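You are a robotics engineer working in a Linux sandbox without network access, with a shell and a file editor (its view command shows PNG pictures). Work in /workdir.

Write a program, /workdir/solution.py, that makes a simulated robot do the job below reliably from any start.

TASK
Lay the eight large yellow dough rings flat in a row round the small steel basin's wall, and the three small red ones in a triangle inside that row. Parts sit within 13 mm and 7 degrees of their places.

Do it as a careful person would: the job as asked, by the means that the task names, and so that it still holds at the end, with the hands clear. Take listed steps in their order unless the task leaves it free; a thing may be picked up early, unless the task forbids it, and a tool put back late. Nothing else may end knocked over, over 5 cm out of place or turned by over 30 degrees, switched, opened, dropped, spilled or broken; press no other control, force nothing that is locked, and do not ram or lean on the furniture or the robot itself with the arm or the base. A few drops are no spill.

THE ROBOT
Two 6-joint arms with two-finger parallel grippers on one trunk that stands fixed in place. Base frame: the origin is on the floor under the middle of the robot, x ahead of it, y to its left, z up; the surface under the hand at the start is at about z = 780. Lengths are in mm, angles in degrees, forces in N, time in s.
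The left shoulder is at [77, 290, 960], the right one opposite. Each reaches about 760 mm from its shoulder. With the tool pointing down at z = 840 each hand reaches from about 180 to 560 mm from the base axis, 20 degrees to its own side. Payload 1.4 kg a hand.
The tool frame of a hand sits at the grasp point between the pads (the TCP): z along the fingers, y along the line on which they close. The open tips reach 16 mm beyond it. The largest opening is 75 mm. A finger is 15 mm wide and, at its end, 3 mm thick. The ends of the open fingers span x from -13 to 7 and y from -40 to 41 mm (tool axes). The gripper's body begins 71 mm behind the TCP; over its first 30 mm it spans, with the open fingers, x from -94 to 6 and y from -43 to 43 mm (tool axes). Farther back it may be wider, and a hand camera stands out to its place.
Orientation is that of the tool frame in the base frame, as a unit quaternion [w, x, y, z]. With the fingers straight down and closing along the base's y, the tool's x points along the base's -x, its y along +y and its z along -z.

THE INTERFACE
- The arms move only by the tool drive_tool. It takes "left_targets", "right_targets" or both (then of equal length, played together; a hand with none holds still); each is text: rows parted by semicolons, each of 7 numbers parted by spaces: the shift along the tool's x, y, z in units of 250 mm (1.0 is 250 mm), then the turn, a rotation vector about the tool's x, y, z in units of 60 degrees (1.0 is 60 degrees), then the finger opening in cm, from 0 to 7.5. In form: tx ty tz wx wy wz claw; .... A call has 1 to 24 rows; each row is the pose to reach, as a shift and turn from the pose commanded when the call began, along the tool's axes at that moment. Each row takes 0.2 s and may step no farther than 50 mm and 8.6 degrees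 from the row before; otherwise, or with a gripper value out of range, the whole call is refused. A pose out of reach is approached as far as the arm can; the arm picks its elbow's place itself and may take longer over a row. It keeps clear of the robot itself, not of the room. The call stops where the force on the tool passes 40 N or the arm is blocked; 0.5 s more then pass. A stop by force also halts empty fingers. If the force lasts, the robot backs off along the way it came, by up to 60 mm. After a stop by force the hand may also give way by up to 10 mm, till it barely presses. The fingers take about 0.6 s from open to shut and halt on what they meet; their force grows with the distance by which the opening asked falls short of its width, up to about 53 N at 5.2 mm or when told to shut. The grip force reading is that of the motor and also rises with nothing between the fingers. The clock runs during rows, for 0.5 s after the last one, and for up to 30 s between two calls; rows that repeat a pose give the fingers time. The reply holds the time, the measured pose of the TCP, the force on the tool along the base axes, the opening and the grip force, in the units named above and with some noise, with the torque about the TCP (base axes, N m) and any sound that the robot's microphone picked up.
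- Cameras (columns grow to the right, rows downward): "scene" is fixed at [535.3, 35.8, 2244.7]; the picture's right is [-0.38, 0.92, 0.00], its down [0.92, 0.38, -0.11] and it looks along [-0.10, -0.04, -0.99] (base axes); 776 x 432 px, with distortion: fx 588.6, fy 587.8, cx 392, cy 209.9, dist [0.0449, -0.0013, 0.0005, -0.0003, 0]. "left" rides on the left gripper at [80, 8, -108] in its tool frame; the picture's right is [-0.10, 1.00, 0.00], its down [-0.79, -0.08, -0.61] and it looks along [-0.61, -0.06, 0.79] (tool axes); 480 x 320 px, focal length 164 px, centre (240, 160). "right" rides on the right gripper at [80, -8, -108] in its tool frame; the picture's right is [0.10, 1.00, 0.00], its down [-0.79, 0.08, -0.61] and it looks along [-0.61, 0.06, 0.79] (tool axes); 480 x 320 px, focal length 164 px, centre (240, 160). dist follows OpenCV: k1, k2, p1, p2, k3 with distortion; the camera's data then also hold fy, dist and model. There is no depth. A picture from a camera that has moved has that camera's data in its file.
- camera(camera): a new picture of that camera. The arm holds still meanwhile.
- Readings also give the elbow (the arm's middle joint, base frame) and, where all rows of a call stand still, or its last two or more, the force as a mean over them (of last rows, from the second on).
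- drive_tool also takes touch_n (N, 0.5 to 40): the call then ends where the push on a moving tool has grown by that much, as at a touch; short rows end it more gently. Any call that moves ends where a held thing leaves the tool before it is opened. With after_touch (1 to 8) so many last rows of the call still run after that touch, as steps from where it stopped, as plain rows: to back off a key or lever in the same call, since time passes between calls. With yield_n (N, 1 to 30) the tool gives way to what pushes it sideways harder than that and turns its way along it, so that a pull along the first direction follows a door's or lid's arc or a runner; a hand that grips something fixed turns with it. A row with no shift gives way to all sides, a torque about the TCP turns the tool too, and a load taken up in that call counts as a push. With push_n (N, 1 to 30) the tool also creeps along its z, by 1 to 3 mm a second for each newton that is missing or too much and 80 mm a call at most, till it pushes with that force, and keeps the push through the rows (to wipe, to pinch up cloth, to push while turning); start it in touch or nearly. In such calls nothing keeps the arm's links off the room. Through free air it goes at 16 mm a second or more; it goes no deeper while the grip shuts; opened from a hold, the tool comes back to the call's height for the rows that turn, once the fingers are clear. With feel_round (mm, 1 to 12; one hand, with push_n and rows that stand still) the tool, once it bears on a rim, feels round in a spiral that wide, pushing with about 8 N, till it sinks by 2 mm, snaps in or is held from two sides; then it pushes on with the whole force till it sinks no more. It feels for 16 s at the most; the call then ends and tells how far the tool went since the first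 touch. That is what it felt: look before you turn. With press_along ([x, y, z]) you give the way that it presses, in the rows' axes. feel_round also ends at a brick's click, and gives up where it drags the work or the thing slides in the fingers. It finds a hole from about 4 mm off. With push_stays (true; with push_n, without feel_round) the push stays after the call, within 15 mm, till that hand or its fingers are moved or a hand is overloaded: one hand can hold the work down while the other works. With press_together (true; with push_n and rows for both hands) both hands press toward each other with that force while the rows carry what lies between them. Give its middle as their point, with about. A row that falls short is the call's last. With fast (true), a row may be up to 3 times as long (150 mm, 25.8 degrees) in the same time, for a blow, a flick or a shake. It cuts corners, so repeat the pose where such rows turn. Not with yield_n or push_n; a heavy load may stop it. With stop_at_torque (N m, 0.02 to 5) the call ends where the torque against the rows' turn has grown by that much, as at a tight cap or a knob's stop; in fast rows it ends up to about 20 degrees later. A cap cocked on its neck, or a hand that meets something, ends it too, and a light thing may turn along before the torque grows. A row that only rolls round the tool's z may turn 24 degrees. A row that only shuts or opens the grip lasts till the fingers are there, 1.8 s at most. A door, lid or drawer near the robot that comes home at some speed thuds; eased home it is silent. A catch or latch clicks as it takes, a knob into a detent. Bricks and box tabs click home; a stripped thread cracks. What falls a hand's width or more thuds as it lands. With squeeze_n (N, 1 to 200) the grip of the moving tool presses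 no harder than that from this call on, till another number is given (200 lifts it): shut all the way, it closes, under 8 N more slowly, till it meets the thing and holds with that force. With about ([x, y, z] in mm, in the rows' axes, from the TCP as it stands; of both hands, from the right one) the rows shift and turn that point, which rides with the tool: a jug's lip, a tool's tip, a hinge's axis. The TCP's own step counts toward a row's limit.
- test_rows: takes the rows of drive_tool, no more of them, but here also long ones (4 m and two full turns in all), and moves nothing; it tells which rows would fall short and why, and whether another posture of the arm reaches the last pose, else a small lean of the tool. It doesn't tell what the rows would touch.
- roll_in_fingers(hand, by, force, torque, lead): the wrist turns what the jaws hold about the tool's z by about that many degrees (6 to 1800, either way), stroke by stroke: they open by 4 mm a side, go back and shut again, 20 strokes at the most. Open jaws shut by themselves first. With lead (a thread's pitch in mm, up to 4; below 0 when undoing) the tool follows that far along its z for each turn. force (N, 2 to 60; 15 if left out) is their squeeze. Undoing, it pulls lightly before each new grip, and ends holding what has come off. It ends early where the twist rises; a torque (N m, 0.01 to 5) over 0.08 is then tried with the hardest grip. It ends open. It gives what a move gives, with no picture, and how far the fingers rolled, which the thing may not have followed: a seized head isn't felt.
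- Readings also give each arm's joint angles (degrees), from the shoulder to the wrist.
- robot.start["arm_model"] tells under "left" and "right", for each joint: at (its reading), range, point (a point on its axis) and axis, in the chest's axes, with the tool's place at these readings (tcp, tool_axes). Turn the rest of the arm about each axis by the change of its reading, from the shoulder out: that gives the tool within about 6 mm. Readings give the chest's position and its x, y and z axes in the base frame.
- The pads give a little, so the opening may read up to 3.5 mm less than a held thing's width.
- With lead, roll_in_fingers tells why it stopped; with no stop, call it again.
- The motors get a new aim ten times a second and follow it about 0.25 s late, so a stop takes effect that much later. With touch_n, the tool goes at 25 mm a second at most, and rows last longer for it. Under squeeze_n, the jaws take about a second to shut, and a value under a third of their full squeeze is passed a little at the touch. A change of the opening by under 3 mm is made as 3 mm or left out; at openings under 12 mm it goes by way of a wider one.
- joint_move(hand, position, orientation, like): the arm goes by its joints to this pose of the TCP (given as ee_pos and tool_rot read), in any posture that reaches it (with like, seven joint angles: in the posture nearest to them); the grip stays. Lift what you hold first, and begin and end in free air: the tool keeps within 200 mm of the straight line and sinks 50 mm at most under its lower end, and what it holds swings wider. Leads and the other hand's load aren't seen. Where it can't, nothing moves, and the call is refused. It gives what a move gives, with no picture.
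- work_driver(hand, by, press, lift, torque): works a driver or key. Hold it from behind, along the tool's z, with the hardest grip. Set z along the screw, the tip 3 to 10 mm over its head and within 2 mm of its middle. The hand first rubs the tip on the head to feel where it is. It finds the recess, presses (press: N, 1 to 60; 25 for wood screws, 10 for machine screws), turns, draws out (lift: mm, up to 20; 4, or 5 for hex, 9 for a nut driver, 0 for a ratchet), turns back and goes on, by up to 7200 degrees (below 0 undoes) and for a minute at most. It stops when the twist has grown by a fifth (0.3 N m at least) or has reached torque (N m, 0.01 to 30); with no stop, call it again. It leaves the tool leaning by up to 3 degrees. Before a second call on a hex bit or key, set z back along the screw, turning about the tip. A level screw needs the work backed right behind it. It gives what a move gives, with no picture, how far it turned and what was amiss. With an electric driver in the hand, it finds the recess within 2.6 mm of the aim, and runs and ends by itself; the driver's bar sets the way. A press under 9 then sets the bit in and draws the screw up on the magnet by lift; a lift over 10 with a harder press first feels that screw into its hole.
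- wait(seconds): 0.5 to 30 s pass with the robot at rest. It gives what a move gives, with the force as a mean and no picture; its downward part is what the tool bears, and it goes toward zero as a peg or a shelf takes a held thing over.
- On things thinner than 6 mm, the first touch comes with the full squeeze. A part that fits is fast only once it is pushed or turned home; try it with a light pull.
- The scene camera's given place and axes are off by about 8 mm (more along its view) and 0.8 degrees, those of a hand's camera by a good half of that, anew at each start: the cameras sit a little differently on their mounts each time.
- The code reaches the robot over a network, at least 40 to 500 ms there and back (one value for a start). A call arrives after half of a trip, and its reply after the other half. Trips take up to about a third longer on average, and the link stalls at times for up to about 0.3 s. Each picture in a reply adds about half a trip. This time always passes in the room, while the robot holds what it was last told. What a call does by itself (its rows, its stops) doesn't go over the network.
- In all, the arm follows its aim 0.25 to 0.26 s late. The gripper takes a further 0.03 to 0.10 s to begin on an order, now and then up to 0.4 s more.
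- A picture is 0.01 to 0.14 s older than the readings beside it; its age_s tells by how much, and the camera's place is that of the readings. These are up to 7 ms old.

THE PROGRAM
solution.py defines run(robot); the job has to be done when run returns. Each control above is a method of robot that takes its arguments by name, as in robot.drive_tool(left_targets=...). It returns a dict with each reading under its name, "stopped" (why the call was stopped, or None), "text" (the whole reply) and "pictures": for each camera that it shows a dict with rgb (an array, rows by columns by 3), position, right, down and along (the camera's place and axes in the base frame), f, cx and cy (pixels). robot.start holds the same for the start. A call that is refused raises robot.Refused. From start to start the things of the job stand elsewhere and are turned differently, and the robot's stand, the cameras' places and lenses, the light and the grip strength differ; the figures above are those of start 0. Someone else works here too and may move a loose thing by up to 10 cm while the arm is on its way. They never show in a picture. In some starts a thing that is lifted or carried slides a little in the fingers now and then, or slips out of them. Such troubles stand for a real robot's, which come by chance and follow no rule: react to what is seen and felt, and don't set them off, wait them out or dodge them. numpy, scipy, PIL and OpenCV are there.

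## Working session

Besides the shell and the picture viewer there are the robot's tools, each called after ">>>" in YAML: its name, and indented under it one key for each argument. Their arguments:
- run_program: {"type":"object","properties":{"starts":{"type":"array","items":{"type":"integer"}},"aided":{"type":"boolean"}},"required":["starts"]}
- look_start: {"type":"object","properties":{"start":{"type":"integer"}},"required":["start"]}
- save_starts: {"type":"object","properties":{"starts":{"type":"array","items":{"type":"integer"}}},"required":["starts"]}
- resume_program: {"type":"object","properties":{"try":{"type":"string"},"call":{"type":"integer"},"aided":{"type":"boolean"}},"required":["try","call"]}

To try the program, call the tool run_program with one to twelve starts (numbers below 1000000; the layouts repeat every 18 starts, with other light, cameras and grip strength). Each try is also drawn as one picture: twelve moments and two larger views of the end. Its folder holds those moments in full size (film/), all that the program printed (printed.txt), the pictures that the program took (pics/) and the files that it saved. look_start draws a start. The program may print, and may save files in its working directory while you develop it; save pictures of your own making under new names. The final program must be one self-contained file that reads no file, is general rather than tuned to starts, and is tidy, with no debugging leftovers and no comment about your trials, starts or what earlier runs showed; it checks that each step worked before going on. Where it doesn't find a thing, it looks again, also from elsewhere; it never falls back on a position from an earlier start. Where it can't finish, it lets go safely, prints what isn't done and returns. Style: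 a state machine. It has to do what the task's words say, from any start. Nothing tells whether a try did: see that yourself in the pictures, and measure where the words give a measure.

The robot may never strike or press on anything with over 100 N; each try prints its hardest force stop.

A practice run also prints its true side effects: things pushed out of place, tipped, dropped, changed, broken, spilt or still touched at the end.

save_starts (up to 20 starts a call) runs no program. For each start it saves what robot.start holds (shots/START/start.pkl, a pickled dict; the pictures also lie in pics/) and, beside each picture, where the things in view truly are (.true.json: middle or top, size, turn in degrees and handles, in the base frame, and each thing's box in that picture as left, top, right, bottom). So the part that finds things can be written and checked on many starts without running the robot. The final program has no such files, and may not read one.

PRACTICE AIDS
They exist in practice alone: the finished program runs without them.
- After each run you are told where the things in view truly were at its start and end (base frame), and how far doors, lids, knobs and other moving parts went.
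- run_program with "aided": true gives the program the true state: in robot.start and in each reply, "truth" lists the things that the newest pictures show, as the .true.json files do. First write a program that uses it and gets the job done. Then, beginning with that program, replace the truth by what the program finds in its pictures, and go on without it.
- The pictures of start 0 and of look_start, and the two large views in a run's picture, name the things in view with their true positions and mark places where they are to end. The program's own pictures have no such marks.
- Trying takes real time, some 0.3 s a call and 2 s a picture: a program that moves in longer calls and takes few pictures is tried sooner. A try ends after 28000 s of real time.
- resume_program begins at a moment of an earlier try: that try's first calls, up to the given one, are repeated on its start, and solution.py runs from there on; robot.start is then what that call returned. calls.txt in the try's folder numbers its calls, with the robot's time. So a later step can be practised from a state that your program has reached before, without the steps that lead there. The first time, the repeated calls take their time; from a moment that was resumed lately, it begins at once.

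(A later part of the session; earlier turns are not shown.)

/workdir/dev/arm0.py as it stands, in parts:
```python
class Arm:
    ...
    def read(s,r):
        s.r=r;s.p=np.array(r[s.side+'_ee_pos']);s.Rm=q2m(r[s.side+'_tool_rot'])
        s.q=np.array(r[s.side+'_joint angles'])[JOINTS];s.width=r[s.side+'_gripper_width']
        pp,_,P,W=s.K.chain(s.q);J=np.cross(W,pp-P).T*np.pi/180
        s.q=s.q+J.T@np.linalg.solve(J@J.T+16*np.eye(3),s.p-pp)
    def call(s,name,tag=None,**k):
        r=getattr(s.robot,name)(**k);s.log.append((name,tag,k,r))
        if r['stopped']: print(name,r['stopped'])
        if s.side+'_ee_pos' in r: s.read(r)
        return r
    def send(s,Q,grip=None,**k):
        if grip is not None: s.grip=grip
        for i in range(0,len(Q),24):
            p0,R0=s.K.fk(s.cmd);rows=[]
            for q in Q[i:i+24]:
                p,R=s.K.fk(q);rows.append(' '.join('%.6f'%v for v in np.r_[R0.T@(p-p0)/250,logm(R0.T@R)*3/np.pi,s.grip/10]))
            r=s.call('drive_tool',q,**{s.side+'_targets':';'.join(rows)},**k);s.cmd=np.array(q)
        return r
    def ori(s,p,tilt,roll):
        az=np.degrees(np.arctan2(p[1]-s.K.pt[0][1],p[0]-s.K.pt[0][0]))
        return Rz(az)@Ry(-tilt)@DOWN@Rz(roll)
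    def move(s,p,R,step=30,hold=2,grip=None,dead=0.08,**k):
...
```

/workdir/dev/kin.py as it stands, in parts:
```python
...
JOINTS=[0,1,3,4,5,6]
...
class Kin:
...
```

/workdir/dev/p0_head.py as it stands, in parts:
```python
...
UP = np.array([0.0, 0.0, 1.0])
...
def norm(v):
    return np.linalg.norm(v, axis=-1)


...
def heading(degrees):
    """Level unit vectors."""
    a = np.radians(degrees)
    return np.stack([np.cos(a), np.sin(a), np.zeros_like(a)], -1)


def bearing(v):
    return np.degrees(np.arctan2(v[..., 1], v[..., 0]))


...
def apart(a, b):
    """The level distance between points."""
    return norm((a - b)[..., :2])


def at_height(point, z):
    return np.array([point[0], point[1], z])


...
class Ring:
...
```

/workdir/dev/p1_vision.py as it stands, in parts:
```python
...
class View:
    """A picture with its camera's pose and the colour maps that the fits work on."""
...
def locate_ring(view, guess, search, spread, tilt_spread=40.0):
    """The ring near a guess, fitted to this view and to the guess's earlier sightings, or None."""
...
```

View /tmp/m0.png

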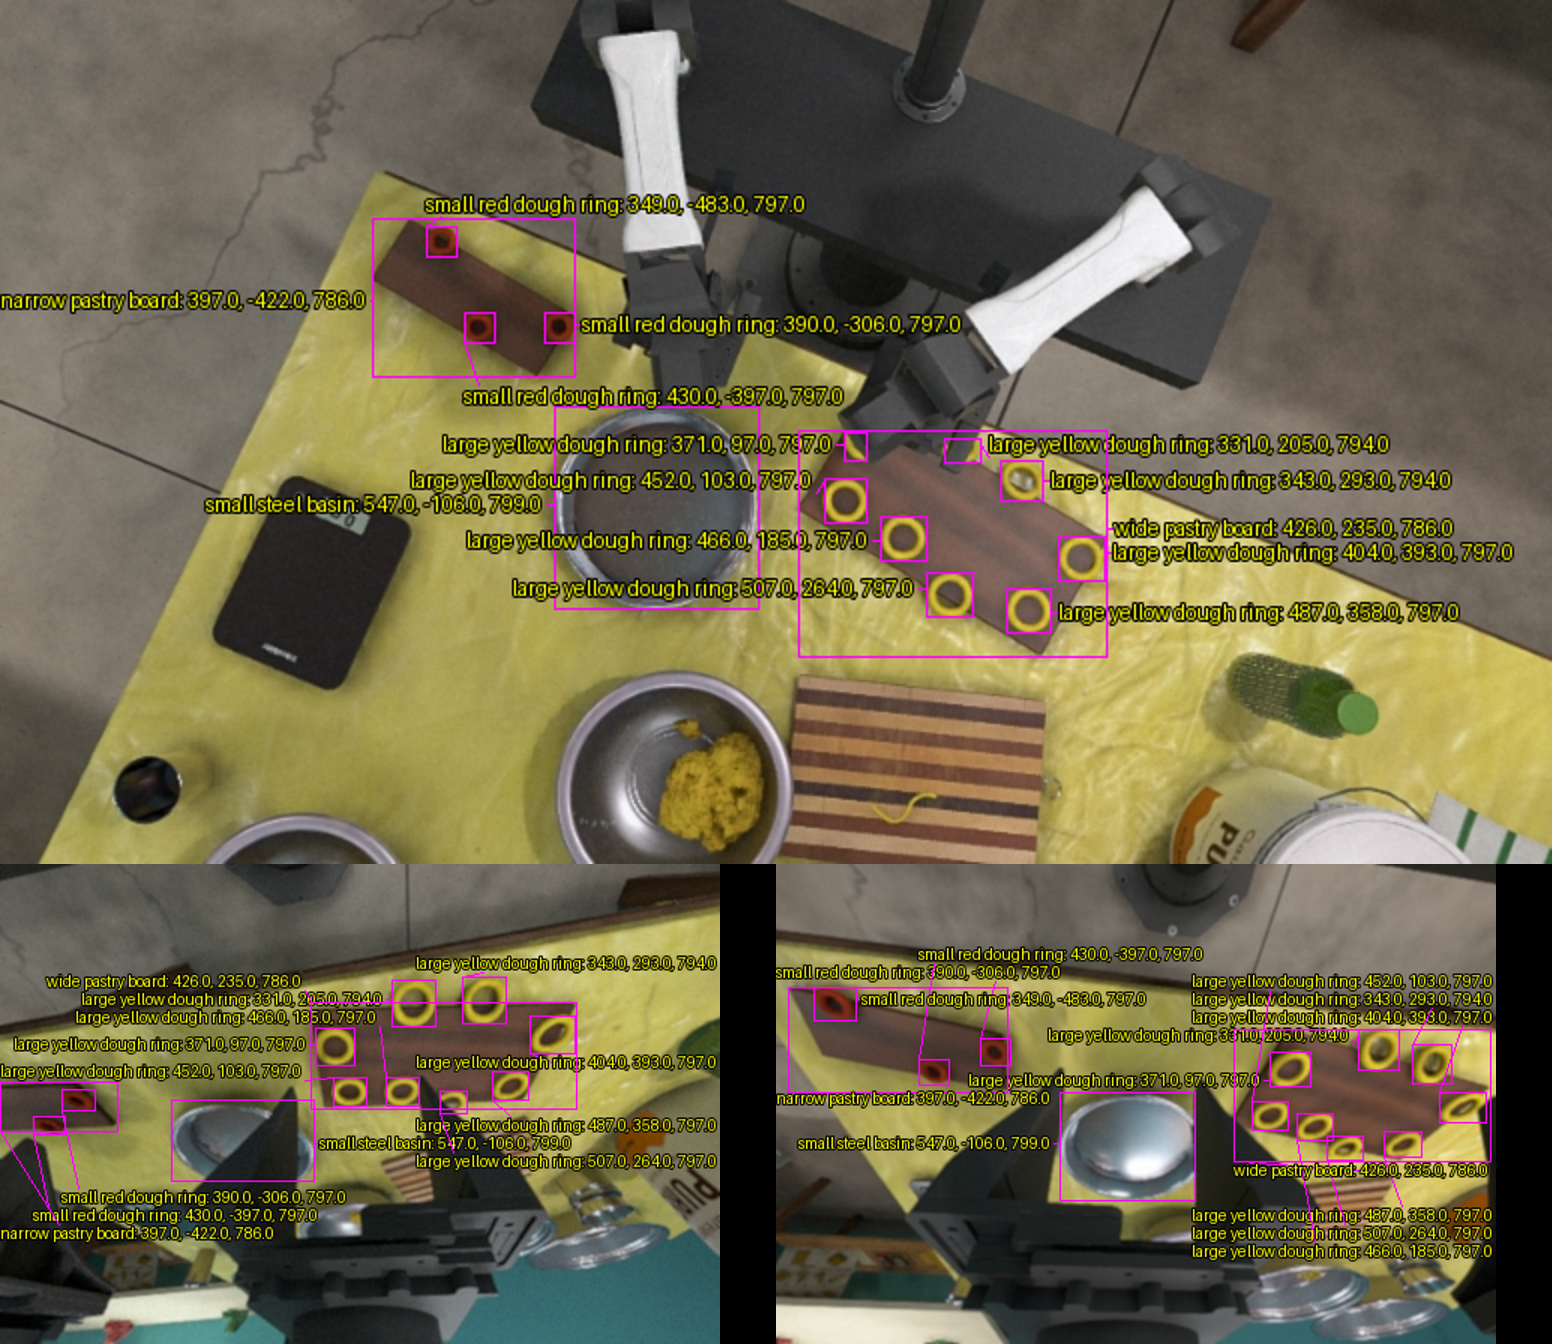

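```bash
cd /workdir/dev; python3 - <<'E'
import json
for s in (5,9):
    T=json.load(open(f'/workdir/shots/{s}/pics/000_scene.true.json'))['things']
    print(s,[(t['name'].split()[1],t['centre'],t['tilt']) for t in T])
E
cat > exp3.py <<'E'
def run(robot):
    np.set_printoptions(precision=1,suppress=True,linewidth=160)
    log=[];L=Arm(robot,'left',log);Rr=Arm(robot,'right',log)
    f=open('out.txt','w')
    def P(*a): print(*a,file=f,flush=True)
    def pic(a,tag):
        r=a.call('camera',tag,camera=a.side);return View(r['pictures'][a.side]),r
    def near(r,c):
        T=[t for t in r['truth'] if 'dough ring' in t['name']]
        if not T: return None
        t=min(T,key=lambda t:norm(np.array(t['centre'])-c));return t['centre'],t['tilt'],t['size']
    try:
        for a,sg in ((Rr,-1),(L,1)):
            p=np.array([300,sg*420.,1000]);a.move(p,a.ori(p,0,0))
        r=L.call('camera','scene',camera='scene');T=r['truth']
        basin=np.array([t['centre'] for t in T if 'small steel' in t['name']][0])
        for a,sg in ((Rr,-1),(L,1)):
            p=np.array([basin[0]+60,basin[1]+sg*170,900.]);a.move(p,a.ori(p,10,0),grip=75,hold=4)
            for g in (75,50,26,14,0):
                a.send([a.cmd]*4,g);pic(a,'finger');P(a.side,g,a.width,a.r[a.side+'_gripper_force'])
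            p=np.array([300,sg*420.,1000]);a.move(p,a.ori(p,0,0),grip=26)
        Y=[t for t in T if 'yellow dough ring' in t['name']]
        flat=sorted([t for t in Y if t['tilt']<3],key=lambda t:t['centre'][1])[:3]
        red=[t for t in T if 'red dough ring' in t['name'] and t['tilt']<3][:1]
        for t,rad,ang,sq in list(zip(flat,(74,78,82),(90,150,210),(4,2,6)))+[(t,20,-90,4) for t in red]:
            kind='yellow' if 'yellow' in t['name'] else 'red';a=L if kind=='yellow' else Rr
            if kind=='red': p=np.array([300,420.,1000]);L.move(L.p+[0,0,60],L.Rm);L.move(p,L.ori(p,0,0))
            c=np.array(t['centre']);R=a.ori(c,5,0);ring=Ring(kind,c.copy());P('RING',kind,c,sq)
            def tcp(ring,h): return ring.centre+R[:,1]*ring.radius*1+UP*(h-4)-R@np.array([3,0,16.])
            for h in (70,45,14,0):
                e=a.move(tcp(ring,h),R,grip=26,hold=3)
                if h==70: continue
                v,r=pic(a,'pick%d'%h);g=locate_ring(v,Ring(kind,ring.centre),20 if h==45 else 7.5,(10,10,10))
                P(h,'err',e,None if g is None else (g.centre,g.normal,round(g.quality,2)),near(r,c),a.r[a.side+'_wrist_force'])
                if g is not None and h: ring=g
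            r=a.send([a.cmd],0,squeeze_n=sq);P('grip',r['clock'],a.width,r[a.side+'_gripper_force'])
            r=a.send([a.cmd]*3,0);P('grip',r['clock'],a.width,r[a.side+'_gripper_force'])
            v,r=pic(a,'gripped');P(near(r,c))
            a.move(a.p+[0,0,50],R);v,r=pic(a,'lifted');g=locate_ring(v,Ring(kind,ring.centre+[0,0,50]),7.5,(10,10,10))
            P('lift',a.width,near(r,c+[0,0,50]),None if g is None else (a.Rm.T@(g.centre-a.p),a.Rm.T@g.normal,g.quality))
            tgt=at_height(basin+rad*heading(np.array(ang)),788.)
            inward=-heading(np.array(ang));az=bearing(tgt-a.K.pt[0]);best=min(range(-100,101,5),key=lambda ro:-a.ori(tgt,5,ro)[:,1]@inward)
            R=a.ori(tgt,5,best);ring=Ring(kind,tgt.copy())
            a.move(tcp(ring,65),R,hold=3);v,r=pic(a,'carried');tr=near(r,tgt+[0,0,65]);P('carried',best,a.width,tr,tgt)
            ring.centre=ring.centre+tgt+[0,0,65]-tr[0]
            a.move(tcp(ring,10),R,hold=3);v,r=pic(a,'low');tr=near(r,tgt);P('low',a.width,tr)
            ring.centre=ring.centre+tgt+[0,0,10]-tr[0]
            for h in (2,-3):
                e=a.move(tcp(ring,h),R,hold=3);v,r=pic(a,'down');P('down',h,e,a.width,near(r,tgt),a.r[a.side+'_wrist_force'])
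            a.send([a.cmd]*3,18);v,r=pic(a,'released');P('released',a.width,near(r,tgt))
            a.move(a.p+[0,0,60],R);v,r=pic(a,'left');P('left',near(r,tgt),'r',apart(np.array(near(r,tgt)[0]),basin),a.r['clock'])
        p=np.array([300,-420.,1000]);Rr.move(p,Rr.ori(p,0,0));L.call('camera','scene',camera='scene')
    finally:
        pickle.dump((robot.start,log),open('log.pkl','wb'))
E
cat p0_head.py p1_vision.py kin.py arm0.py exp3.py > ../solution.py
```

```text
5 [('steel', [455.0, -65.0, 799.0], 0), ('yellow', [394.0, 383.0, 797.0], 0), ('yellow', [394.0, 299.0, 797.0], 0), ('yellow', [402.0, 215.0, 797.0], 0), ('yellow', [391.0, 114.0, 797.0], 0), ('yellow', [477.0, 389.0, 797.0], 0), ('yellow', [485.0, 302.0, 797.0], 0), ('yellow', [489.0, 215.0, 797.0], 0), ('yellow', [517.0, 127.0, 797.0], 0), ('red', [421.0, -356.0, 797.0], 0), ('red', [410.0, -463.0, 797.0], 0), ('red', [352.0, -506.0, 797.0], 0), ('pastry', [426.0, -409.0, 786.0], 0), ('pastry', [441.0, 257.0, 786.0], 0)]
9 [('steel', [552.0, -143.0, 799.0], 0), ('yellow', [463.0, 355.0, 797.0], 0), ('yellow', [464.0, 231.0, 797.0], 0), ('yellow', [465.0, 147.0, 797.0], 0), ('yellow', [474.0, 34.0, 797.0], 0), ('yellow', [553.0, 315.0, 797.0], 0), ('yellow', [554.0, 227.0, 797.0], 0), ('yellow', [552.0, 141.0, 797.0], 0), ('yellow', [561.0, 30.0, 797.0], 0), ('red', [539.0, -323.0, 797.0], 0), ('red', [539.0, -396.0, 797.0], 0), ('red', [446.0, -516.0, 797.0], 0), ('cap', [560.0, 592.0, 1028.0], 0), ('water', [560.0, 592.0, 907.0], 0), ('pastry', [514.0, -425.0, 786.0], 0), ('pastry', [507.0, 186.0, 786.0], 0)]
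```

>>> run_program:
  starts: [5]
  aided: true

```text
start 5: the program ran to its end; ended at 182 s after 119 calls; force stops 0; side effects: rg yellow broken; rg yellow broken; rg yellow broken; picture: runs/006_start5/film.png
truly, at the start (base frame, mm): small steel basin middle [455.0, -65.0, 799.0], turned -87.0 degrees; large yellow dough ring middle [394.0, 383.0, 797.0], turned -168.0 degrees; large yellow dough ring middle [394.0, 299.0, 797.0], turned -133.0 degrees; large yellow dough ring middle [402.0, 215.0, 797.0], turned -160.0 degrees; large yellow dough ring middle [391.0, 114.0, 797.0], turned 30.0 degrees; large yellow dough ring middle [477.0, 389.0, 797.0], turned 94.0 degrees; large yellow dough ring middle [485.0, 302.0, 797.0], turned -162.0 degrees; large yellow dough ring middle [489.0, 215.0, 797.0], turned -10.0 degrees; large yellow dough ring middle [517.0, 127.0, 797.0], turned 8.0 degrees; small red dough ring middle [421.0, -356.0, 797.0], turned 94.0 degrees; small red dough ring middle [410.0, -463.0, 797.0], turned -58.0 degrees; small red dough ring middle [352.0, -506.0, 797.0], turned -42.0 degrees; narrow pastry board middle [426.0, -409.0, 786.0], turned -114.0 degrees; wide pastry board middle [441.0, 257.0, 786.0], turned -87.0 degrees
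truly, at the end (base frame, mm): small steel basin middle [455.0, -65.0, 799.0], turned -87.0 degrees; large yellow dough ring middle [394.0, 383.0, 797.0], turned -168.0 degrees; large yellow dough ring middle [394.0, 299.0, 797.0], turned -133.0 degrees; large yellow dough ring middle [411.0, 209.0, 798.0], turned -143.0 degrees; large yellow dough ring middle [454.0, 8.0, 789.0], turned -61.0 degrees; large yellow dough ring middle [477.0, 389.0, 797.0], turned 94.0 degrees; large yellow dough ring middle [485.0, 302.0, 797.0], turned -162.0 degrees; large yellow dough ring middle [489.0, 215.0, 797.0], turned -10.0 degrees; large yellow dough ring middle [397.0, -33.0, 789.0], turned -77.0 degrees; small red dough ring middle [422.0, -357.0, 797.0], turned 93.0 degrees; small red dough ring middle [410.0, -463.0, 797.0], turned -58.0 degrees; small red dough ring middle [352.0, -506.0, 797.0], turned -42.0 degrees; bottle cap middle [460.0, 642.0, 1028.0], turned -90.0 degrees; green water bottle middle [460.0, 642.0, 907.0], turned -90.0 degrees; wide pastry board middle [441.0, 257.0, 786.0], turned -87.0 degrees; narrow pastry board middle [426.0, -409.0, 786.0], turned -114.0 degrees
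truly, parts that move: hanging ring turns from -1 (shut) to 100 (open) degrees: -0.4 at the start, -0.4 to -0.4 on the way, -0.4 at the end
ik fail [526.3 147.  879.2] 38.43009705431504
ik fail [403.9 -97.  865.5] 22.364737278425284
ik fail [ 390.8 -170.   874.5] 69.42285588388856
ik fail [ 377.8 -243.   875.5] 132.4002414050052
ik fail [ 377.8 -243.   870.5] 124.95664395635806
ik fail [ 573.1 -175.8  875.8] 26.46637332038425
ik fail [ 573.1 -175.8  870.8] 25.62333735857304
ik fail [ 521.7 -124.7  936.3] 54.48157026412586
```

```bash
cd /workdir/runs/006_start5; cat out.txt; ls; cat > /workdir/dev/mont.py <<'E'
import sys,pickle,numpy as np,cv2
def montage(imgs,cols,path='/tmp/m0.png',labels=None):
    h=max(i.shape[0] for i in imgs);w=max(i.shape[1] for i in imgs);rows=-(-len(imgs)//cols)
    W=np.zeros((h*rows,w*cols,3),np.uint8)
    for k,i in enumerate(imgs):
        y,x=divmod(k,cols);i=np.ascontiguousarray(i)
        if labels: cv2.putText(i,str(labels[k]),(3,14),0,0.5,(255,255,255),1)
        W[y*h:y*h+i.shape[0],x*w:x*w+i.shape[1]]=i
    cv2.imwrite(path,W[...,::-1])
def crop(im,x0,y0,x1,y1,s): return cv2.resize(im[y0:y1,x0:x1],None,fx=s,fy=s,interpolation=cv2.INTER_CUBIC)
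E
cd /workdir/dev; python3 - <<'E'
from mont import *
st,L=pickle.load(open('/workdir/runs/006_start5/log.pkl','rb'))
P=[(t,list(r['pictures'].values())[0]['rgb']) for n,t,k,r in L if n=='camera' and t not in('scene','finger')]
print([t for t,_ in P])
sel=P[:11]+P[22:27]
montage([crop(i,150,70,330,220,2) for t,i in sel],4,labels=[t for t,_ in sel])
E
```

```text
right 75 75.0 0.1
right 50 50.1 0.0
right 26 26.0 0.0
right 14 14.0 0.2
right 0 0.0 39.4
left 75 75.0 0.1
left 50 50.1 0.0
left 26 26.0 0.1
left 14 14.0 0.1
left 0 0.0 39.0
RING yellow [391. 114. 797.] 4
45 err [-1.6  1.6 -1.3] (array([393.2, 112.7, 796.1]), array([-0., -0.,  1.]), np.float64(0.88)) ([391.0, 114.0, 797.0], 0, [54.0, 54.0, 10.0]) [-1.2, 0.3, 1.9]
14 err [-1.2  0.   0.8] (array([392.9, 112.3, 797. ]), array([-0., -0.,  1.]), np.float64(0.81)) ([391.0, 114.0, 797.0], 0, [54.0, 54.0, 10.0]) [-0.2, -0.2, 1.5]
0 err [ 1.  -0.9  1.1] (array([392.7, 111.9, 797.2]), array([-0.,  0.,  1.]), np.float64(0.75)) ([391.0, 114.0, 797.0], 0, [54.0, 54.0, 10.0]) [-0.3, 0.9, 1.1]
grip 59.4 10.7 2.7
grip 61.4 5.3 2.3
([398.0, 111.0, 798.0], 2, [54.0, 54.0, 10.0])
lift 6.0 ([399.0, 110.0, 849.0], 2, [54.0, 54.0, 10.0]) None
carried 100 6.0 ([454.0, 7.0, 856.0], 8, [54.0, 54.0, 10.0]) [455.   9. 788.]
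low 6.0 ([452.0, 8.0, 795.0], 8, [54.0, 54.0, 10.0])
down 2 [-1.6  0.1  0.8] 6.0 ([453.0, 8.0, 792.0], 8, [54.0, 54.0, 10.0]) [-4.8, 3.2, 0.8]
down -3 [-1.   0.1  4.1] 6.1 ([453.0, 8.0, 791.0], 5, [54.0, 54.0, 10.0]) [-0.5, 1.0, 2.9]
released 18.1 ([454.0, 8.0, 789.0], 1, [54.0, 54.0, 10.0])
left ([454.0, 8.0, 789.0], 1, [54.0, 54.0, 10.0]) r 73.00684899377592 81.6
RING yellow [517. 127. 797.] 2
45 err [-0.5  1.6 -2.6] (array([519.9, 125.1, 794.5]), array([-0.,  0.,  1.]), np.float64(0.91)) ([517.0, 127.0, 797.0], 0, [54.0, 54.0, 10.0]) [-5.6, 1.7, -0.4]
14 err [-4.8 -0.  -9. ] (array([519.4, 122.9, 796.5]), array([-0.,  0.,  1.]), np.float64(0.74)) ([517.0, 127.0, 797.0], 0, [54.0, 54.0, 10.0]) [-0.2, -0.3, 1.2]
0 err [-0.8  1.8 -0.6] (array([519.6, 124.1, 795.8]), array([-0.,  0.,  1.]), np.float64(0.76)) ([517.0, 127.0, 797.0], 0, [54.0, 54.0, 10.0]) [-6.4, 2.8, 1.4]
grip 95.5 11.4 1.9
grip 96.9 11.3 1.1
([523.0, 124.0, 797.0], 1, [54.0, 54.0, 10.0])
lift 6.6 ([522.0, 122.0, 842.0], 2, [54.0, 54.0, 10.0]) None
carried 75 6.8 ([383.0, -29.0, 845.0], 8, [54.0, 54.0, 10.0]) [387.5 -26.  788. ]
low 6.8 ([381.0, -19.0, 792.0], 8, [54.0, 54.0, 10.0])
down 2 [ 0.9 -2.7 -4. ] 6.8 ([397.0, -36.0, 801.0], 8, [54.0, 54.0, 10.0]) [-3.0, 1.8, -0.8]
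down -3 [ 1.1  0.1 -3.4] 6.8 ([396.0, -34.0, 795.0], 8, [54.0, 54.0, 10.0]) [3.2, -4.1, -1.2]
released 17.8 ([397.0, -33.0, 789.0], 1, [54.0, 54.0, 10.0])
left ([397.0, -33.0, 789.0], 1, [54.0, 54.0, 10.0]) r 66.24198064671678 117.3
RING yellow [402. 215. 797.] 6
45 err [-2.8 -0.1 -9.3] (array([403.3, 211.1, 795.8]), array([-0., -0.,  1.]), np.float64(0.86)) ([402.0, 215.0, 797.0], 0, [54.0, 54.0, 10.0]) [0.2, 0.5, 1.2]
14 err [-0.7  0.7 -3.7] (array([403.6, 211.3, 795.9]), array([ 0., -0.,  1.]), np.float64(0.77)) ([402.0, 215.0, 797.0], 0, [54.0, 54.0, 10.0]) [-0.1, 0.2, 1.9]
0 err [-2.   0.7 -0.3] (array([402.9, 211.9, 796.3]), array([ 0., -0.,  1.]), np.float64(0.71)) ([402.0, 215.0, 797.0], 0, [54.0, 54.0, 10.0]) [-0.3, 0.4, 4.2]
grip 132.3 11.4 4.5
grip 134.2 6.0 24.1
([407.0, 210.0, 798.0], 3, [54.0, 54.0, 10.0])
lift 6.2 ([410.0, 209.0, 851.0], 3, [54.0, 54.0, 10.0]) None
carried 10 6.2 ([397.0, -33.0, 789.0], 1, [54.0, 54.0, 10.0]) [ 384. -106.  788.]
low 6.2 ([397.0, -33.0, 789.0], 1, [54.0, 54.0, 10.0])
down 2 None 6.2 ([397.0, -33.0, 789.0], 1, [54.0, 54.0, 10.0]) [0.7, -0.3, -1.9]
down -3 None 6.2 ([397.0, -33.0, 789.0], 1, [54.0, 54.0, 10.0]) [0.7, -0.3, -1.9]
released 18.3 ([397.0, -33.0, 789.0], 1, [54.0, 54.0, 10.0])
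left ([397.0, -33.0, 789.0], 1, [54.0, 54.0, 10.0]) r 66.24198064671678 144.8
RING red [ 421. -356.  797.] 4
45 err [-0.9 -1.3 -1. ] (array([ 427. , -362.2,  792. ]), array([ 0., -0.,  1.]), np.float64(0.93)) ([421.0, -356.0, 797.0], 0, [38.0, 38.0, 10.0]) [-0.3, 0.6, 0.4]
14 err [-0.2 -0.2 -0.9] (array([ 426.6, -361.6,  792. ]), array([-0.,  0.,  1.]), np.float64(0.77)) ([422.0, -357.0, 797.0], 0, [38.0, 38.0, 10.0]) [-0.6, 1.7, 2.2]
0 err [ 2.6 -1.  10.1] (array([ 425.7, -361.3,  791.3]), array([0., 0., 1.]), np.float64(0.75)) ([422.0, -357.0, 796.0], 1, [38.0, 38.0, 10.0]) [-0.1, 0.0, 8.9]
grip 164.4 0.0 0.7
grip 165.9 0.0 0.4
([422.0, -357.0, 796.0], 0, [38.0, 38.0, 10.0])
lift 0.0 ([422.0, -357.0, 797.0], 0, [38.0, 38.0, 10.0]) None
carried 30 0.0 ([397.0, -33.0, 789.0], 1, [54.0, 54.0, 10.0]) [455. -85. 788.]
low 0.0 ([397.0, -33.0, 789.0], 1, [54.0, 54.0, 10.0])
down 2 None 0.0 ([397.0, -33.0, 789.0], 1, [54.0, 54.0, 10.0]) [-5.4, -1.5, -0.5]
down -3 None 0.0 ([397.0, -33.0, 789.0], 1, [54.0, 54.0, 10.0]) [-5.4, -1.5, -0.5]
released 17.9 ([397.0, -33.0, 789.0], 1, [54.0, 54.0, 10.0])
left ([397.0, -33.0, 789.0], 1, [54.0, 54.0, 10.0]) r 66.24198064671678 179.0
calls.txt
film
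film.png
log.pkl
out.txt
pics
printed.txt
solution.py
['pick45', 'pick14', 'pick0', 'gripped', 'lifted', 'carried', 'low', 'down', 'down', 'released', 'left', 'pick45', 'pick14', 'pick0', 'gripped', 'lifted', 'carried', 'low', 'down', 'down', 'released', 'left', 'pick45', 'pick14', 'pick0', 'gripped', 'lifted', 'carried', 'low', 'down', 'down', 'released', 'left', 'pick45', 'pick14', 'pick0', 'gripped', 'lifted', 'carried', 'low', 'down', 'down', 'released', 'left']
```

View /tmp/m0.png

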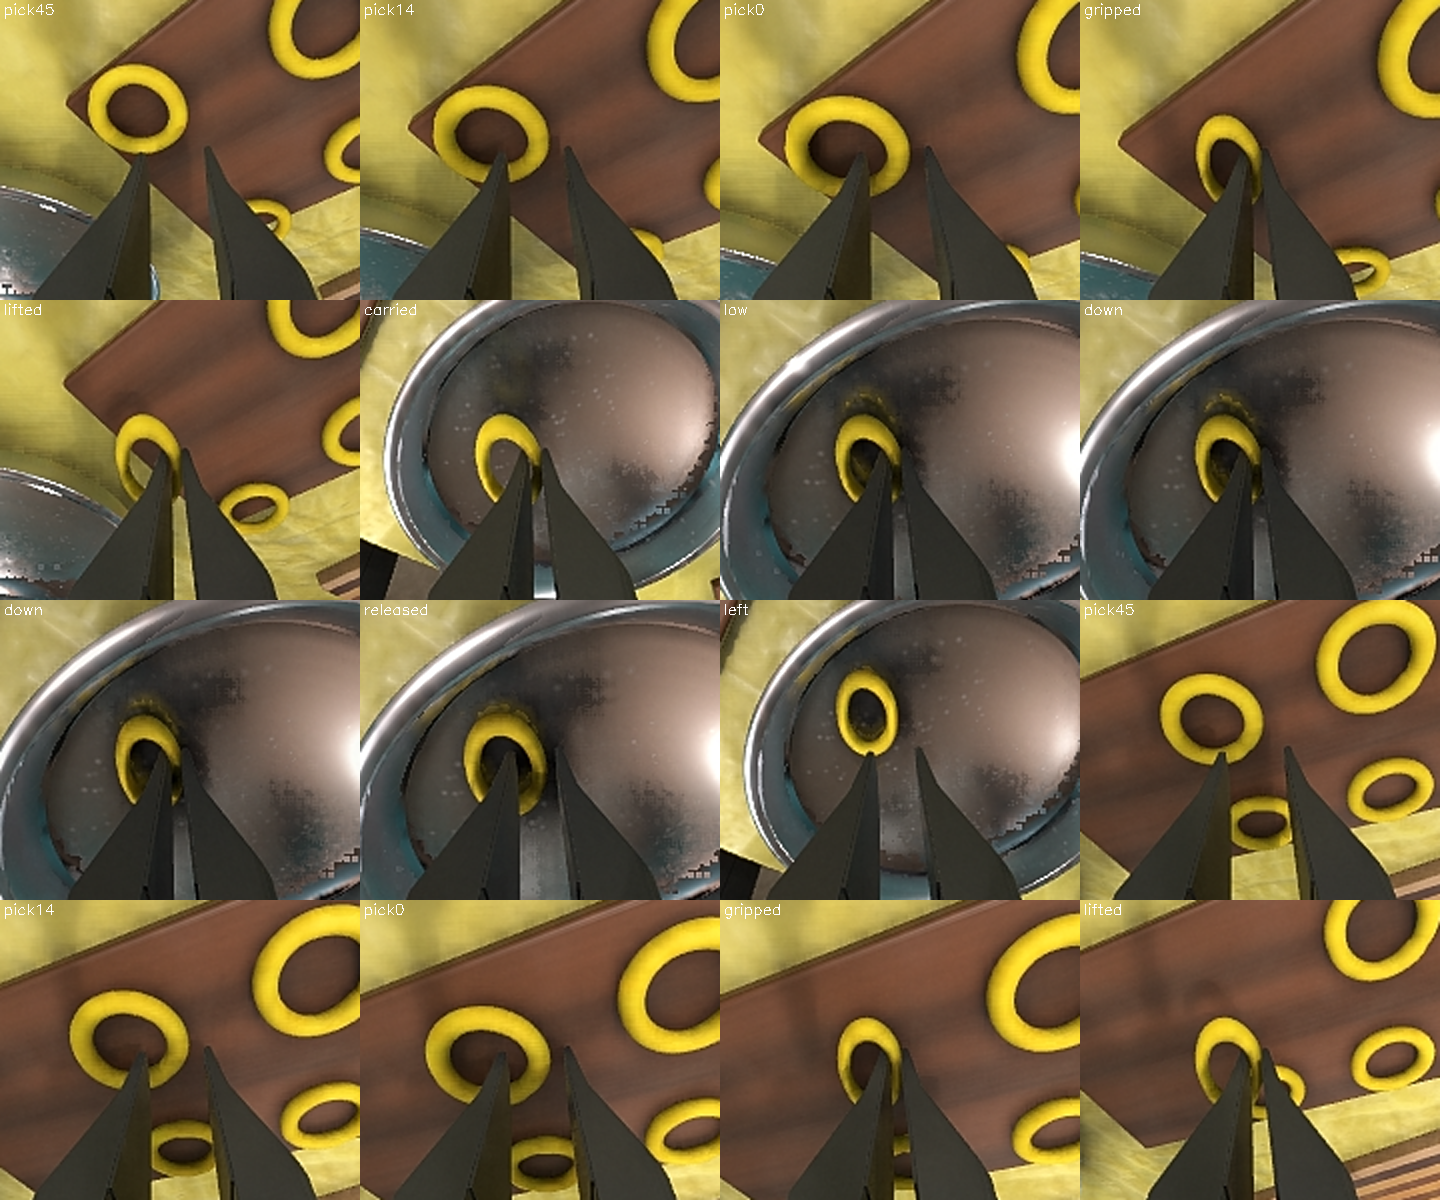

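```bash
cd /workdir/dev; python3 - <<'E'
from mont import *
st,L=pickle.load(open('/workdir/runs/006_start5/log.pkl','rb'))
std=set(st.keys())|{'truth'}
for i,(n,t,k,r) in enumerate(L):
    if 'squeeze_n' in k:
        for j in range(i-2,i+5):
            n,t,k,r=L[j]
            if n=='camera': continue
            a='left' if 'left_targets' in k else 'right'
            print(j,n,{x:(y if 'targets' not in x else (len(y.split(';')),y.split(';')[0][-40:])) for x,y in k.items()},r['clock'],r[a+'_gripper_width'],r[a+'_gripper_force'],{x:r[x] for x in r if x not in std})
        print()
print(L[i-1][3]['text'] if 0 else [x for x in L if 'squeeze_n' in x[2]][0][3]['text'])
E
cat ../runs/006_start5/printed.txt | head; sed -n 30,42p ../runs/006_start5/calls.txt | cut -c1-220
```

```text
32 drive_tool {'left_targets': (5, '0976 0.000048 0.001218 0.000009 2.600000')} 56.8 26.0 0.0 {'left_mean force': [-0.28, 0.14, 1.7], 'right_mean force': [0.62, 0.13, -1.03], "left joints allow a turn about the tool's z of": [120.0, -120.0]}
34 drive_tool {'left_targets': (1, '0000 0.000000 0.000000 0.000000 0.000000'), 'squeeze_n': 4} 59.4 10.7 2.7 {'left_mean force': [0.3, 0.05, 1.93], 'right_mean force': [0.75, 0.01, -1.0], "left joints allow a turn about the tool's z of": [120.0, -120.0]}
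35 drive_tool {'left_targets': (3, '0000 0.000000 0.000000 0.000000 0.000000')} 61.4 5.3 2.3 {'left_mean force': [-0.08, 0.27, 3.02], 'right_mean force': [0.54, -0.15, -0.78], "left joints allow a turn about the tool's z of": [120.0, -120.0]}
37 drive_tool {'left_targets': (5, '9 -0.001548 -0.039353 -0.000295 0.000000')} 63.8 6.0 5.6 {'left_mean force': [0.43, 0.15, -1.53], 'right_mean force': [0.76, 0.08, -0.68], "left joints allow a turn about the tool's z of": [120.0, -120.0]}

55 drive_tool {'left_targets': (5, '03 -0.028283 -0.000470 0.000581 2.600000')} 92.9 26.0 0.1 {'left_mean force': [-5.16, 1.82, 1.82], 'right_mean force': [1.33, -0.08, -0.16], "left joints allow a turn about the tool's z of": [120.0, -120.0]}
57 drive_tool {'left_targets': (1, '0000 0.000000 0.000000 0.000000 0.000000'), 'squeeze_n': 2} 95.5 11.4 1.9 {'left_mean force': [-5.15, 1.94, 1.48], 'right_mean force': [1.08, -0.21, -0.04], "left joints allow a turn about the tool's z of": [120.0, -120.0]}
58 drive_tool {'left_targets': (3, '0000 0.000000 0.000000 0.000000 0.000000')} 96.9 11.3 1.1 {'left_mean force': [-6.08, 2.56, 1.55], 'right_mean force': [1.01, -0.28, -0.26], "left joints allow a turn about the tool's z of": [120.0, -120.0]}
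60 drive_tool {'left_targets': (5, '0237 0.025250 0.026871 0.020807 0.000000')} 99.8 6.6 6.0 {'left_mean force': [-2.9, 1.04, 0.53], 'right_mean force': [1.22, -0.04, -0.24], "left joints allow a turn about the tool's z of": [110.0, -120.0]}

79 drive_tool {'left_targets': (5, '4326 0.000038 0.002082 0.016993 2.600000')} 129.7 25.7 0.1 {'left_mean force': [0.4, 0.53, 2.48], 'right_mean force': [0.74, -0.36, -0.36], "left joints allow a turn about the tool's z of": [120.0, -120.0]}
81 drive_tool {'left_targets': (1, '0000 0.000000 0.000000 0.000000 0.000000'), 'squeeze_n': 6} 132.3 11.4 4.5 {'left_mean force': [0.32, 0.31, 3.57], 'right_mean force': [0.89, -0.1, -0.06], "left joints allow a turn about the tool's z of": [120.0, -120.0]}
82 drive_tool {'left_targets': (3, '0000 0.000000 0.000000 0.000000 0.000000')} 134.2 6.0 24.1 {'left_mean force': [-0.37, 0.39, 5.69], 'right_mean force': [0.61, -0.01, -0.29], "left joints allow a turn about the tool's z of": [120.0, -120.0]}
84 drive_tool {'left_targets': (5, '7 -0.019644 -0.050156 -0.017309 0.000000')} 136.6 6.2 7.7 {'left_mean force': [0.04, 0.56, -1.47], 'right_mean force': [0.69, -0.55, -0.15], "left joints allow a turn about the tool's z of": [120.0, -120.0]}

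101 drive_tool {'right_targets': (5, '1098 0.000002 0.000145 0.029644 2.600000')} 161.7 26.0 0.0 {'left_mean force': [0.3, -0.1, -1.34], 'right_mean force': [0.04, 0.38, 7.29], "right joints allow a turn about the tool's z of": [120.0, -120.0]}
103 drive_tool {'right_targets': (1, '0000 0.000000 0.000000 0.000000 0.000000'), 'squeeze_n': 4} 164.4 0.0 0.7 {'left_mean force': [0.41, 0.13, -1.39], 'right_mean force': [0.61, 0.67, 8.49], "right joints allow a turn about the tool's z of": [120.0, -120.0]}
104 drive_tool {'right_targets': (3, '0000 0.000000 0.000000 0.000000 0.000000')} 165.9 0.0 0.4 {'left_mean force': [0.54, 0.42, -1.29], 'right_mean force': [0.71, 0.8, 8.88], "right joints allow a turn about the tool's z of": [120.0, -120.0]}
106 drive_tool {'right_targets': (5, '1 -0.001167 -0.045813 -0.023925 0.000000')} 168.2 0.0 0.1 {'left_mean force': [0.58, 0.2, -1.06], 'right_mean force': [0.34, 0.42, -1.44], "right joints allow a turn about the tool's z of": [120.0, -120.0]}

clock: 59.4
left_ee_pos: [405.1, 129.9, 808.7]
left_tool_rot: [0.041, 0.253, 0.967, -0.012]
left_wrist_force: [-0.5, -0.3, 1.4]
left_mean force: [0.3, 0.05, 1.93]
left_wrist_torque: [0.02, 0.05, -0.04]
left_gripper_width: 10.7
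left_gripper_force: 2.7
left_joint angles: [26.4, 38.3, 0.0, 92.6, 44.2, 89.7, -2.9]
left_elbow: [224.0, 218.0, 1167.0]
right_ee_pos: [301.5, -420.6, 1007.7]
right_tool_rot: [0.008, 0.228, 0.974, -0.006]
right_wrist_force: [0.4, 0.4, -0.9]
right_mean force: [0.75, 0.01, -1.0]
right_wrist_torque: [0.0, -0.05, -0.03]
right_gripper_width: 26.0
right_gripper_force: 0.0
right_joint angles: [-26.2, 8.4, 0.0, 89.0, 81.4, 90.5, 0.1]
right_elbow: [112.9, -326.0, 1221.2]
left joints allow a turn about the tool's z of: [120.0, -120.0]
chest position: [0.1, -0.2, 959.9]
chest axes: [[1.0, 0.0, 0.0], [0.0, 1.0, 0.0], [0.0, 0.0, 1.0]]
ik fail [526.3 147.  879.2] 38.43009705431504
ik fail [403.9 -97.  865.5] 22.364737278425284
ik fail [ 390.8 -170.   874.5] 69.42285588388856
ik fail [ 377.8 -243.   875.5] 132.4002414050052
ik fail [ 377.8 -243.   870.5] 124.95664395635806
ik fail [ 573.1 -175.8  875.8] 26.46637332038425
ik fail [ 573.1 -175.8  870.8] 25.62333735857304
ik fail [ 521.7 -124.7  936.3] 54.48157026412586
30 52.1 s camera
31 54.4 s drive_tool
32 54.7 s camera
33 56.8 s drive_tool
34 57.1 s camera
35 59.4 s drive_tool
36 61.4 s drive_tool
37 61.8 s camera
38 63.8 s drive_tool
39 64.1 s camera
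40 69.6 s drive_tool
41 70.0 s camera
42 72.4 s drive_tool
```

```bash
cd /workdir/dev; cat > lagstat.py <<'E'
import sys
exec(open('kin.py').read())
np.set_printoptions(precision=2,suppress=True,linewidth=170)
st,L=pickle.load(open(f'/workdir/runs/{sys.argv[1]}/log.pkl','rb'))
side=sys.argv[2];K=Kin(st,side);q=np.array(st[side+'_joint angles'])[JOINTS]
for i,(n,t,k,r) in enumerate(L):
    if n=='drive_tool' and side+'_targets' in k:
        q1=np.array(r[side+'_joint angles'])[JOINTS]
        if abs(q1-q).max()>0.15: print(i,q1[1:4].round(0),' '.join('%6.1f/%5.2f'%(a,b) for a,b in zip(q1-q,t-q1)))
        q=q1
E
python3 lagstat.py 006_start5 left;python3 lagstat.py 006_start5 right
```

```text
1 [ 9. 90. 81.]  -56.1/-0.11   -3.2/ 0.95    4.3/-0.98   -0.1/ 1.14    1.2/ 0.50  -28.9/-0.50
15 [60. 29. 80.]   50.0/ 0.28   51.3/ 1.33  -60.9/-0.21   -1.0/ 0.42   -0.7/ 0.77    0.5/-0.78
18 [61. 29. 80.]   -0.1/ 0.28    0.1/ 1.23   -0.1/-0.01    0.1/ 0.32    0.0/ 0.77   -0.3/-0.38
20 [60. 29. 80.]    0.0/ 0.28   -0.1/ 1.33    0.2/-0.21   -0.2/ 0.52    0.0/ 0.77    0.1/-0.48
26 [ 9. 90. 80.]  -49.5/-0.44  -51.8/-1.55   61.1/-0.69    0.8/ 1.01    0.2/ 0.73    0.4/-0.92
27 [32. 86. 57.]   52.7/ 0.13   23.3/ 1.26   -4.0/-1.33  -23.7/-0.68   -0.3/ 0.73   -3.4/-0.71
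28 [34. 89. 52.]   -0.2/-0.27    1.7/ 1.20    2.9/ 0.59   -4.4/-0.95    0.0/ 0.73    0.2/ 0.75
30 [37. 92. 47.]    0.2/ 0.07    3.1/ 1.23    2.3/ 0.69   -5.5/-1.29    0.0/ 0.73    0.1/ 0.65
32 [38. 92. 44.]    0.0/ 0.07    1.5/ 1.01    0.6/ 1.32   -2.3/-1.67    0.0/ 0.73    0.0/ 0.65
34 [38. 93. 44.]    0.0/ 0.07    0.0/ 1.01    0.3/ 1.02   -0.3/-1.37    0.0/ 0.73    0.0/ 0.65
37 [34. 87. 53.]   -0.1/ 0.17   -4.4/-1.59   -5.4/-0.62    9.2/ 0.96    0.0/ 0.63    0.0/ 0.65
39 [53. 53. 68.]   15.6/ 0.47   19.3/ 1.39  -34.4/-0.68   15.1/ 1.10    0.5/ 0.87  -91.2/-0.81
41 [56. 62. 57.]    0.3/ 0.17    2.5/ 1.51    9.5/ 0.49  -11.7/-0.91    0.1/ 0.86   -0.1/-1.00
43 [56. 61. 57.]   -0.4/-0.39    0.8/ 1.67   -0.9/-0.78    0.5/ 0.72    0.1/ 0.76   -0.6/-0.87
45 [57. 62. 57.]    0.0/-0.48    0.1/ 2.06    0.4/ 0.70   -0.7/-1.59    0.1/ 0.66   -0.2/-0.67
47 [57. 62. 56.]    0.0/-0.48    0.3/ 1.76    0.0/ 0.70   -0.1/-1.49    0.0/ 0.66    0.0/-0.67
49 [53. 55. 66.]   -0.2/-0.28   -3.7/-1.16   -6.7/-1.70   10.0/ 1.55   -0.3/-0.83    0.2/ 0.92
51 [68. 27. 80.]  -23.4/-0.36   14.9/ 1.48  -27.7/-0.68   13.4/ 0.91   -0.4/-0.99   92.5/ 0.76
53 [67. 39. 70.]    0.3/ 0.26   -1.2/ 2.65   11.5/-3.43  -10.1/ 1.04   -0.2/-0.86    0.3/ 0.46
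55 [67. 39. 69.]    0.1/ 0.32    0.3/ 2.93    0.0/-2.53   -1.1/-0.02    0.4/ 0.56    0.0/ 0.46
60 [71. 21. 83.]    0.0/ 0.22    3.8/ 4.00  -17.9/-5.53   14.5/ 3.36   -0.4/-0.77   -0.5/-0.57
62 [52. 58. 67.]   30.9/ 0.33  -19.5/-2.58   36.8/ 0.84  -16.4/-0.95    0.4/ 0.92  -68.0/-0.55
64 [54. 65. 59.]   -0.8/-0.20    2.9/ 1.13    7.2/ 0.50   -8.2/-1.87    0.1/ 1.00   -0.7/-0.40
66 [57. 58. 60.]    0.3/ 0.16    2.3/ 1.22   -6.4/-0.44    1.3/ 1.06    0.3/ 0.81    0.1/ 0.85
68 [57. 60. 59.]   -0.3/-0.11   -0.2/-2.47    1.4/ 1.12   -1.2/-1.30   -0.2/-0.75    0.1/ 0.75
72 [54. 50. 71.]   -0.1/-0.01   -2.1/-2.80  -10.4/ 0.29   11.9/ 0.49   -0.1/-0.65   -0.1/-0.46
74 [26. 95. 54.]  -38.2/-0.01  -29.0/-1.88   45.5/ 0.70  -16.8/-1.03   -0.4/-0.85   67.7/ 0.86
75 [30. 98. 49.]    0.3/ 0.05    4.0/ 0.59    3.2/ 0.58   -5.2/-0.75    0.0/-0.91    0.2/ 0.66
77 [ 32. 101.  43.]    0.2/ 0.29    2.5/ 1.07    2.6/ 0.59   -6.0/-0.66   -0.1/-0.81    0.6/ 0.61
79 [ 33. 102.  41.]    0.1/ 0.26    1.1/ 1.10    1.0/ 0.67   -1.9/-1.27    0.0/-0.81   -0.1/-0.64
81 [ 33. 102.  40.]    0.1/ 0.16    0.0/ 1.10    0.0/ 0.67   -0.2/-1.07   -0.7/-0.11   -0.1/-0.54
84 [27. 98. 49.]    0.2/ 0.42   -6.1/-1.26   -4.3/-1.08    8.5/ 1.41    0.6/ 0.94    0.3/ 0.69
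92 [23. 89. 64.]    3.6/ 0.27   -4.2/-1.65   -8.1/-0.99   14.8/ 0.98   -2.8/-0.89  -43.7/-0.89
94 [23. 77. 77.]    0.0/ 0.27    0.0/ 0.75  -12.7/-1.46   13.3/ 1.31    0.0/-0.89   -0.4/-0.49
95 [ 8. 90. 81.]  -41.3/-0.44  -14.3/-1.23   13.7/-1.33    3.6/ 1.19    3.0/ 0.92   46.5/ 0.59
0 [10. 90. 81.]    5.7/ 0.36    4.4/ 0.61   -5.5/-0.84    1.1/ 0.84   -1.0/-0.90   31.1/ 1.10
3 [45. 59. 66.]   34.9/ 0.21   35.2/ 1.82  -31.3/-1.74  -15.1/ 1.22    0.3/ 0.80    0.7/-1.20
6 [45. 59. 66.]    0.0/ 0.21    0.0/ 1.72   -0.3/-1.44    0.1/ 1.12    0.0/ 0.80    0.0/-1.20
14 [ 9. 90. 81.]  -34.5/-0.74  -36.2/-1.59   31.2/-0.59   15.3/ 0.51    0.2/ 0.47    0.1/-1.39
96 [29. 90. 56.]   19.4/ 0.15   20.1/ 1.26    0.7/-0.55  -25.2/-1.84   -0.5/-0.65    1.5/-1.09
97 [30. 94. 50.]   -0.4/-0.28    1.7/ 1.30    4.0/ 0.47   -6.1/-1.19    0.2/ 0.67    0.4/ 0.82
99 [35. 96. 44.]   -0.4/-0.44    4.7/ 1.21    1.3/ 0.46   -5.9/-1.17    0.0/ 0.67   -1.2/-0.91
101 [36. 96. 43.]   -0.1/-0.34    0.4/ 2.10    0.1/ 1.62   -0.9/-2.83    0.1/ 0.57    0.3/ 0.89
103 [36. 96. 43.]   -0.1/-0.24   -0.1/ 2.20    0.2/ 1.42   -0.3/-2.53    0.0/ 0.57    0.4/ 0.49
106 [32. 90. 53.]    0.0/-0.24   -3.9/-1.44   -6.1/-0.80   10.4/ 0.95   -0.2/-0.63   -0.6/-0.96
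108 [51. 58. 67.]   35.1/-0.01   19.1/ 1.40  -31.8/-1.08   13.4/ 1.07   -0.5/-0.19   27.6/ 0.83
110 [67. 24. 83.]   -8.5/-0.21   16.4/ 0.08  -33.8/ 1.57   16.7/ 0.20    0.1/-0.75   -8.2/-0.92
114 [67. 23. 83.]    0.0/-0.21    0.2/-0.12   -1.0/ 2.57    0.0/ 0.20    0.1/-0.85    0.1/-1.02
```

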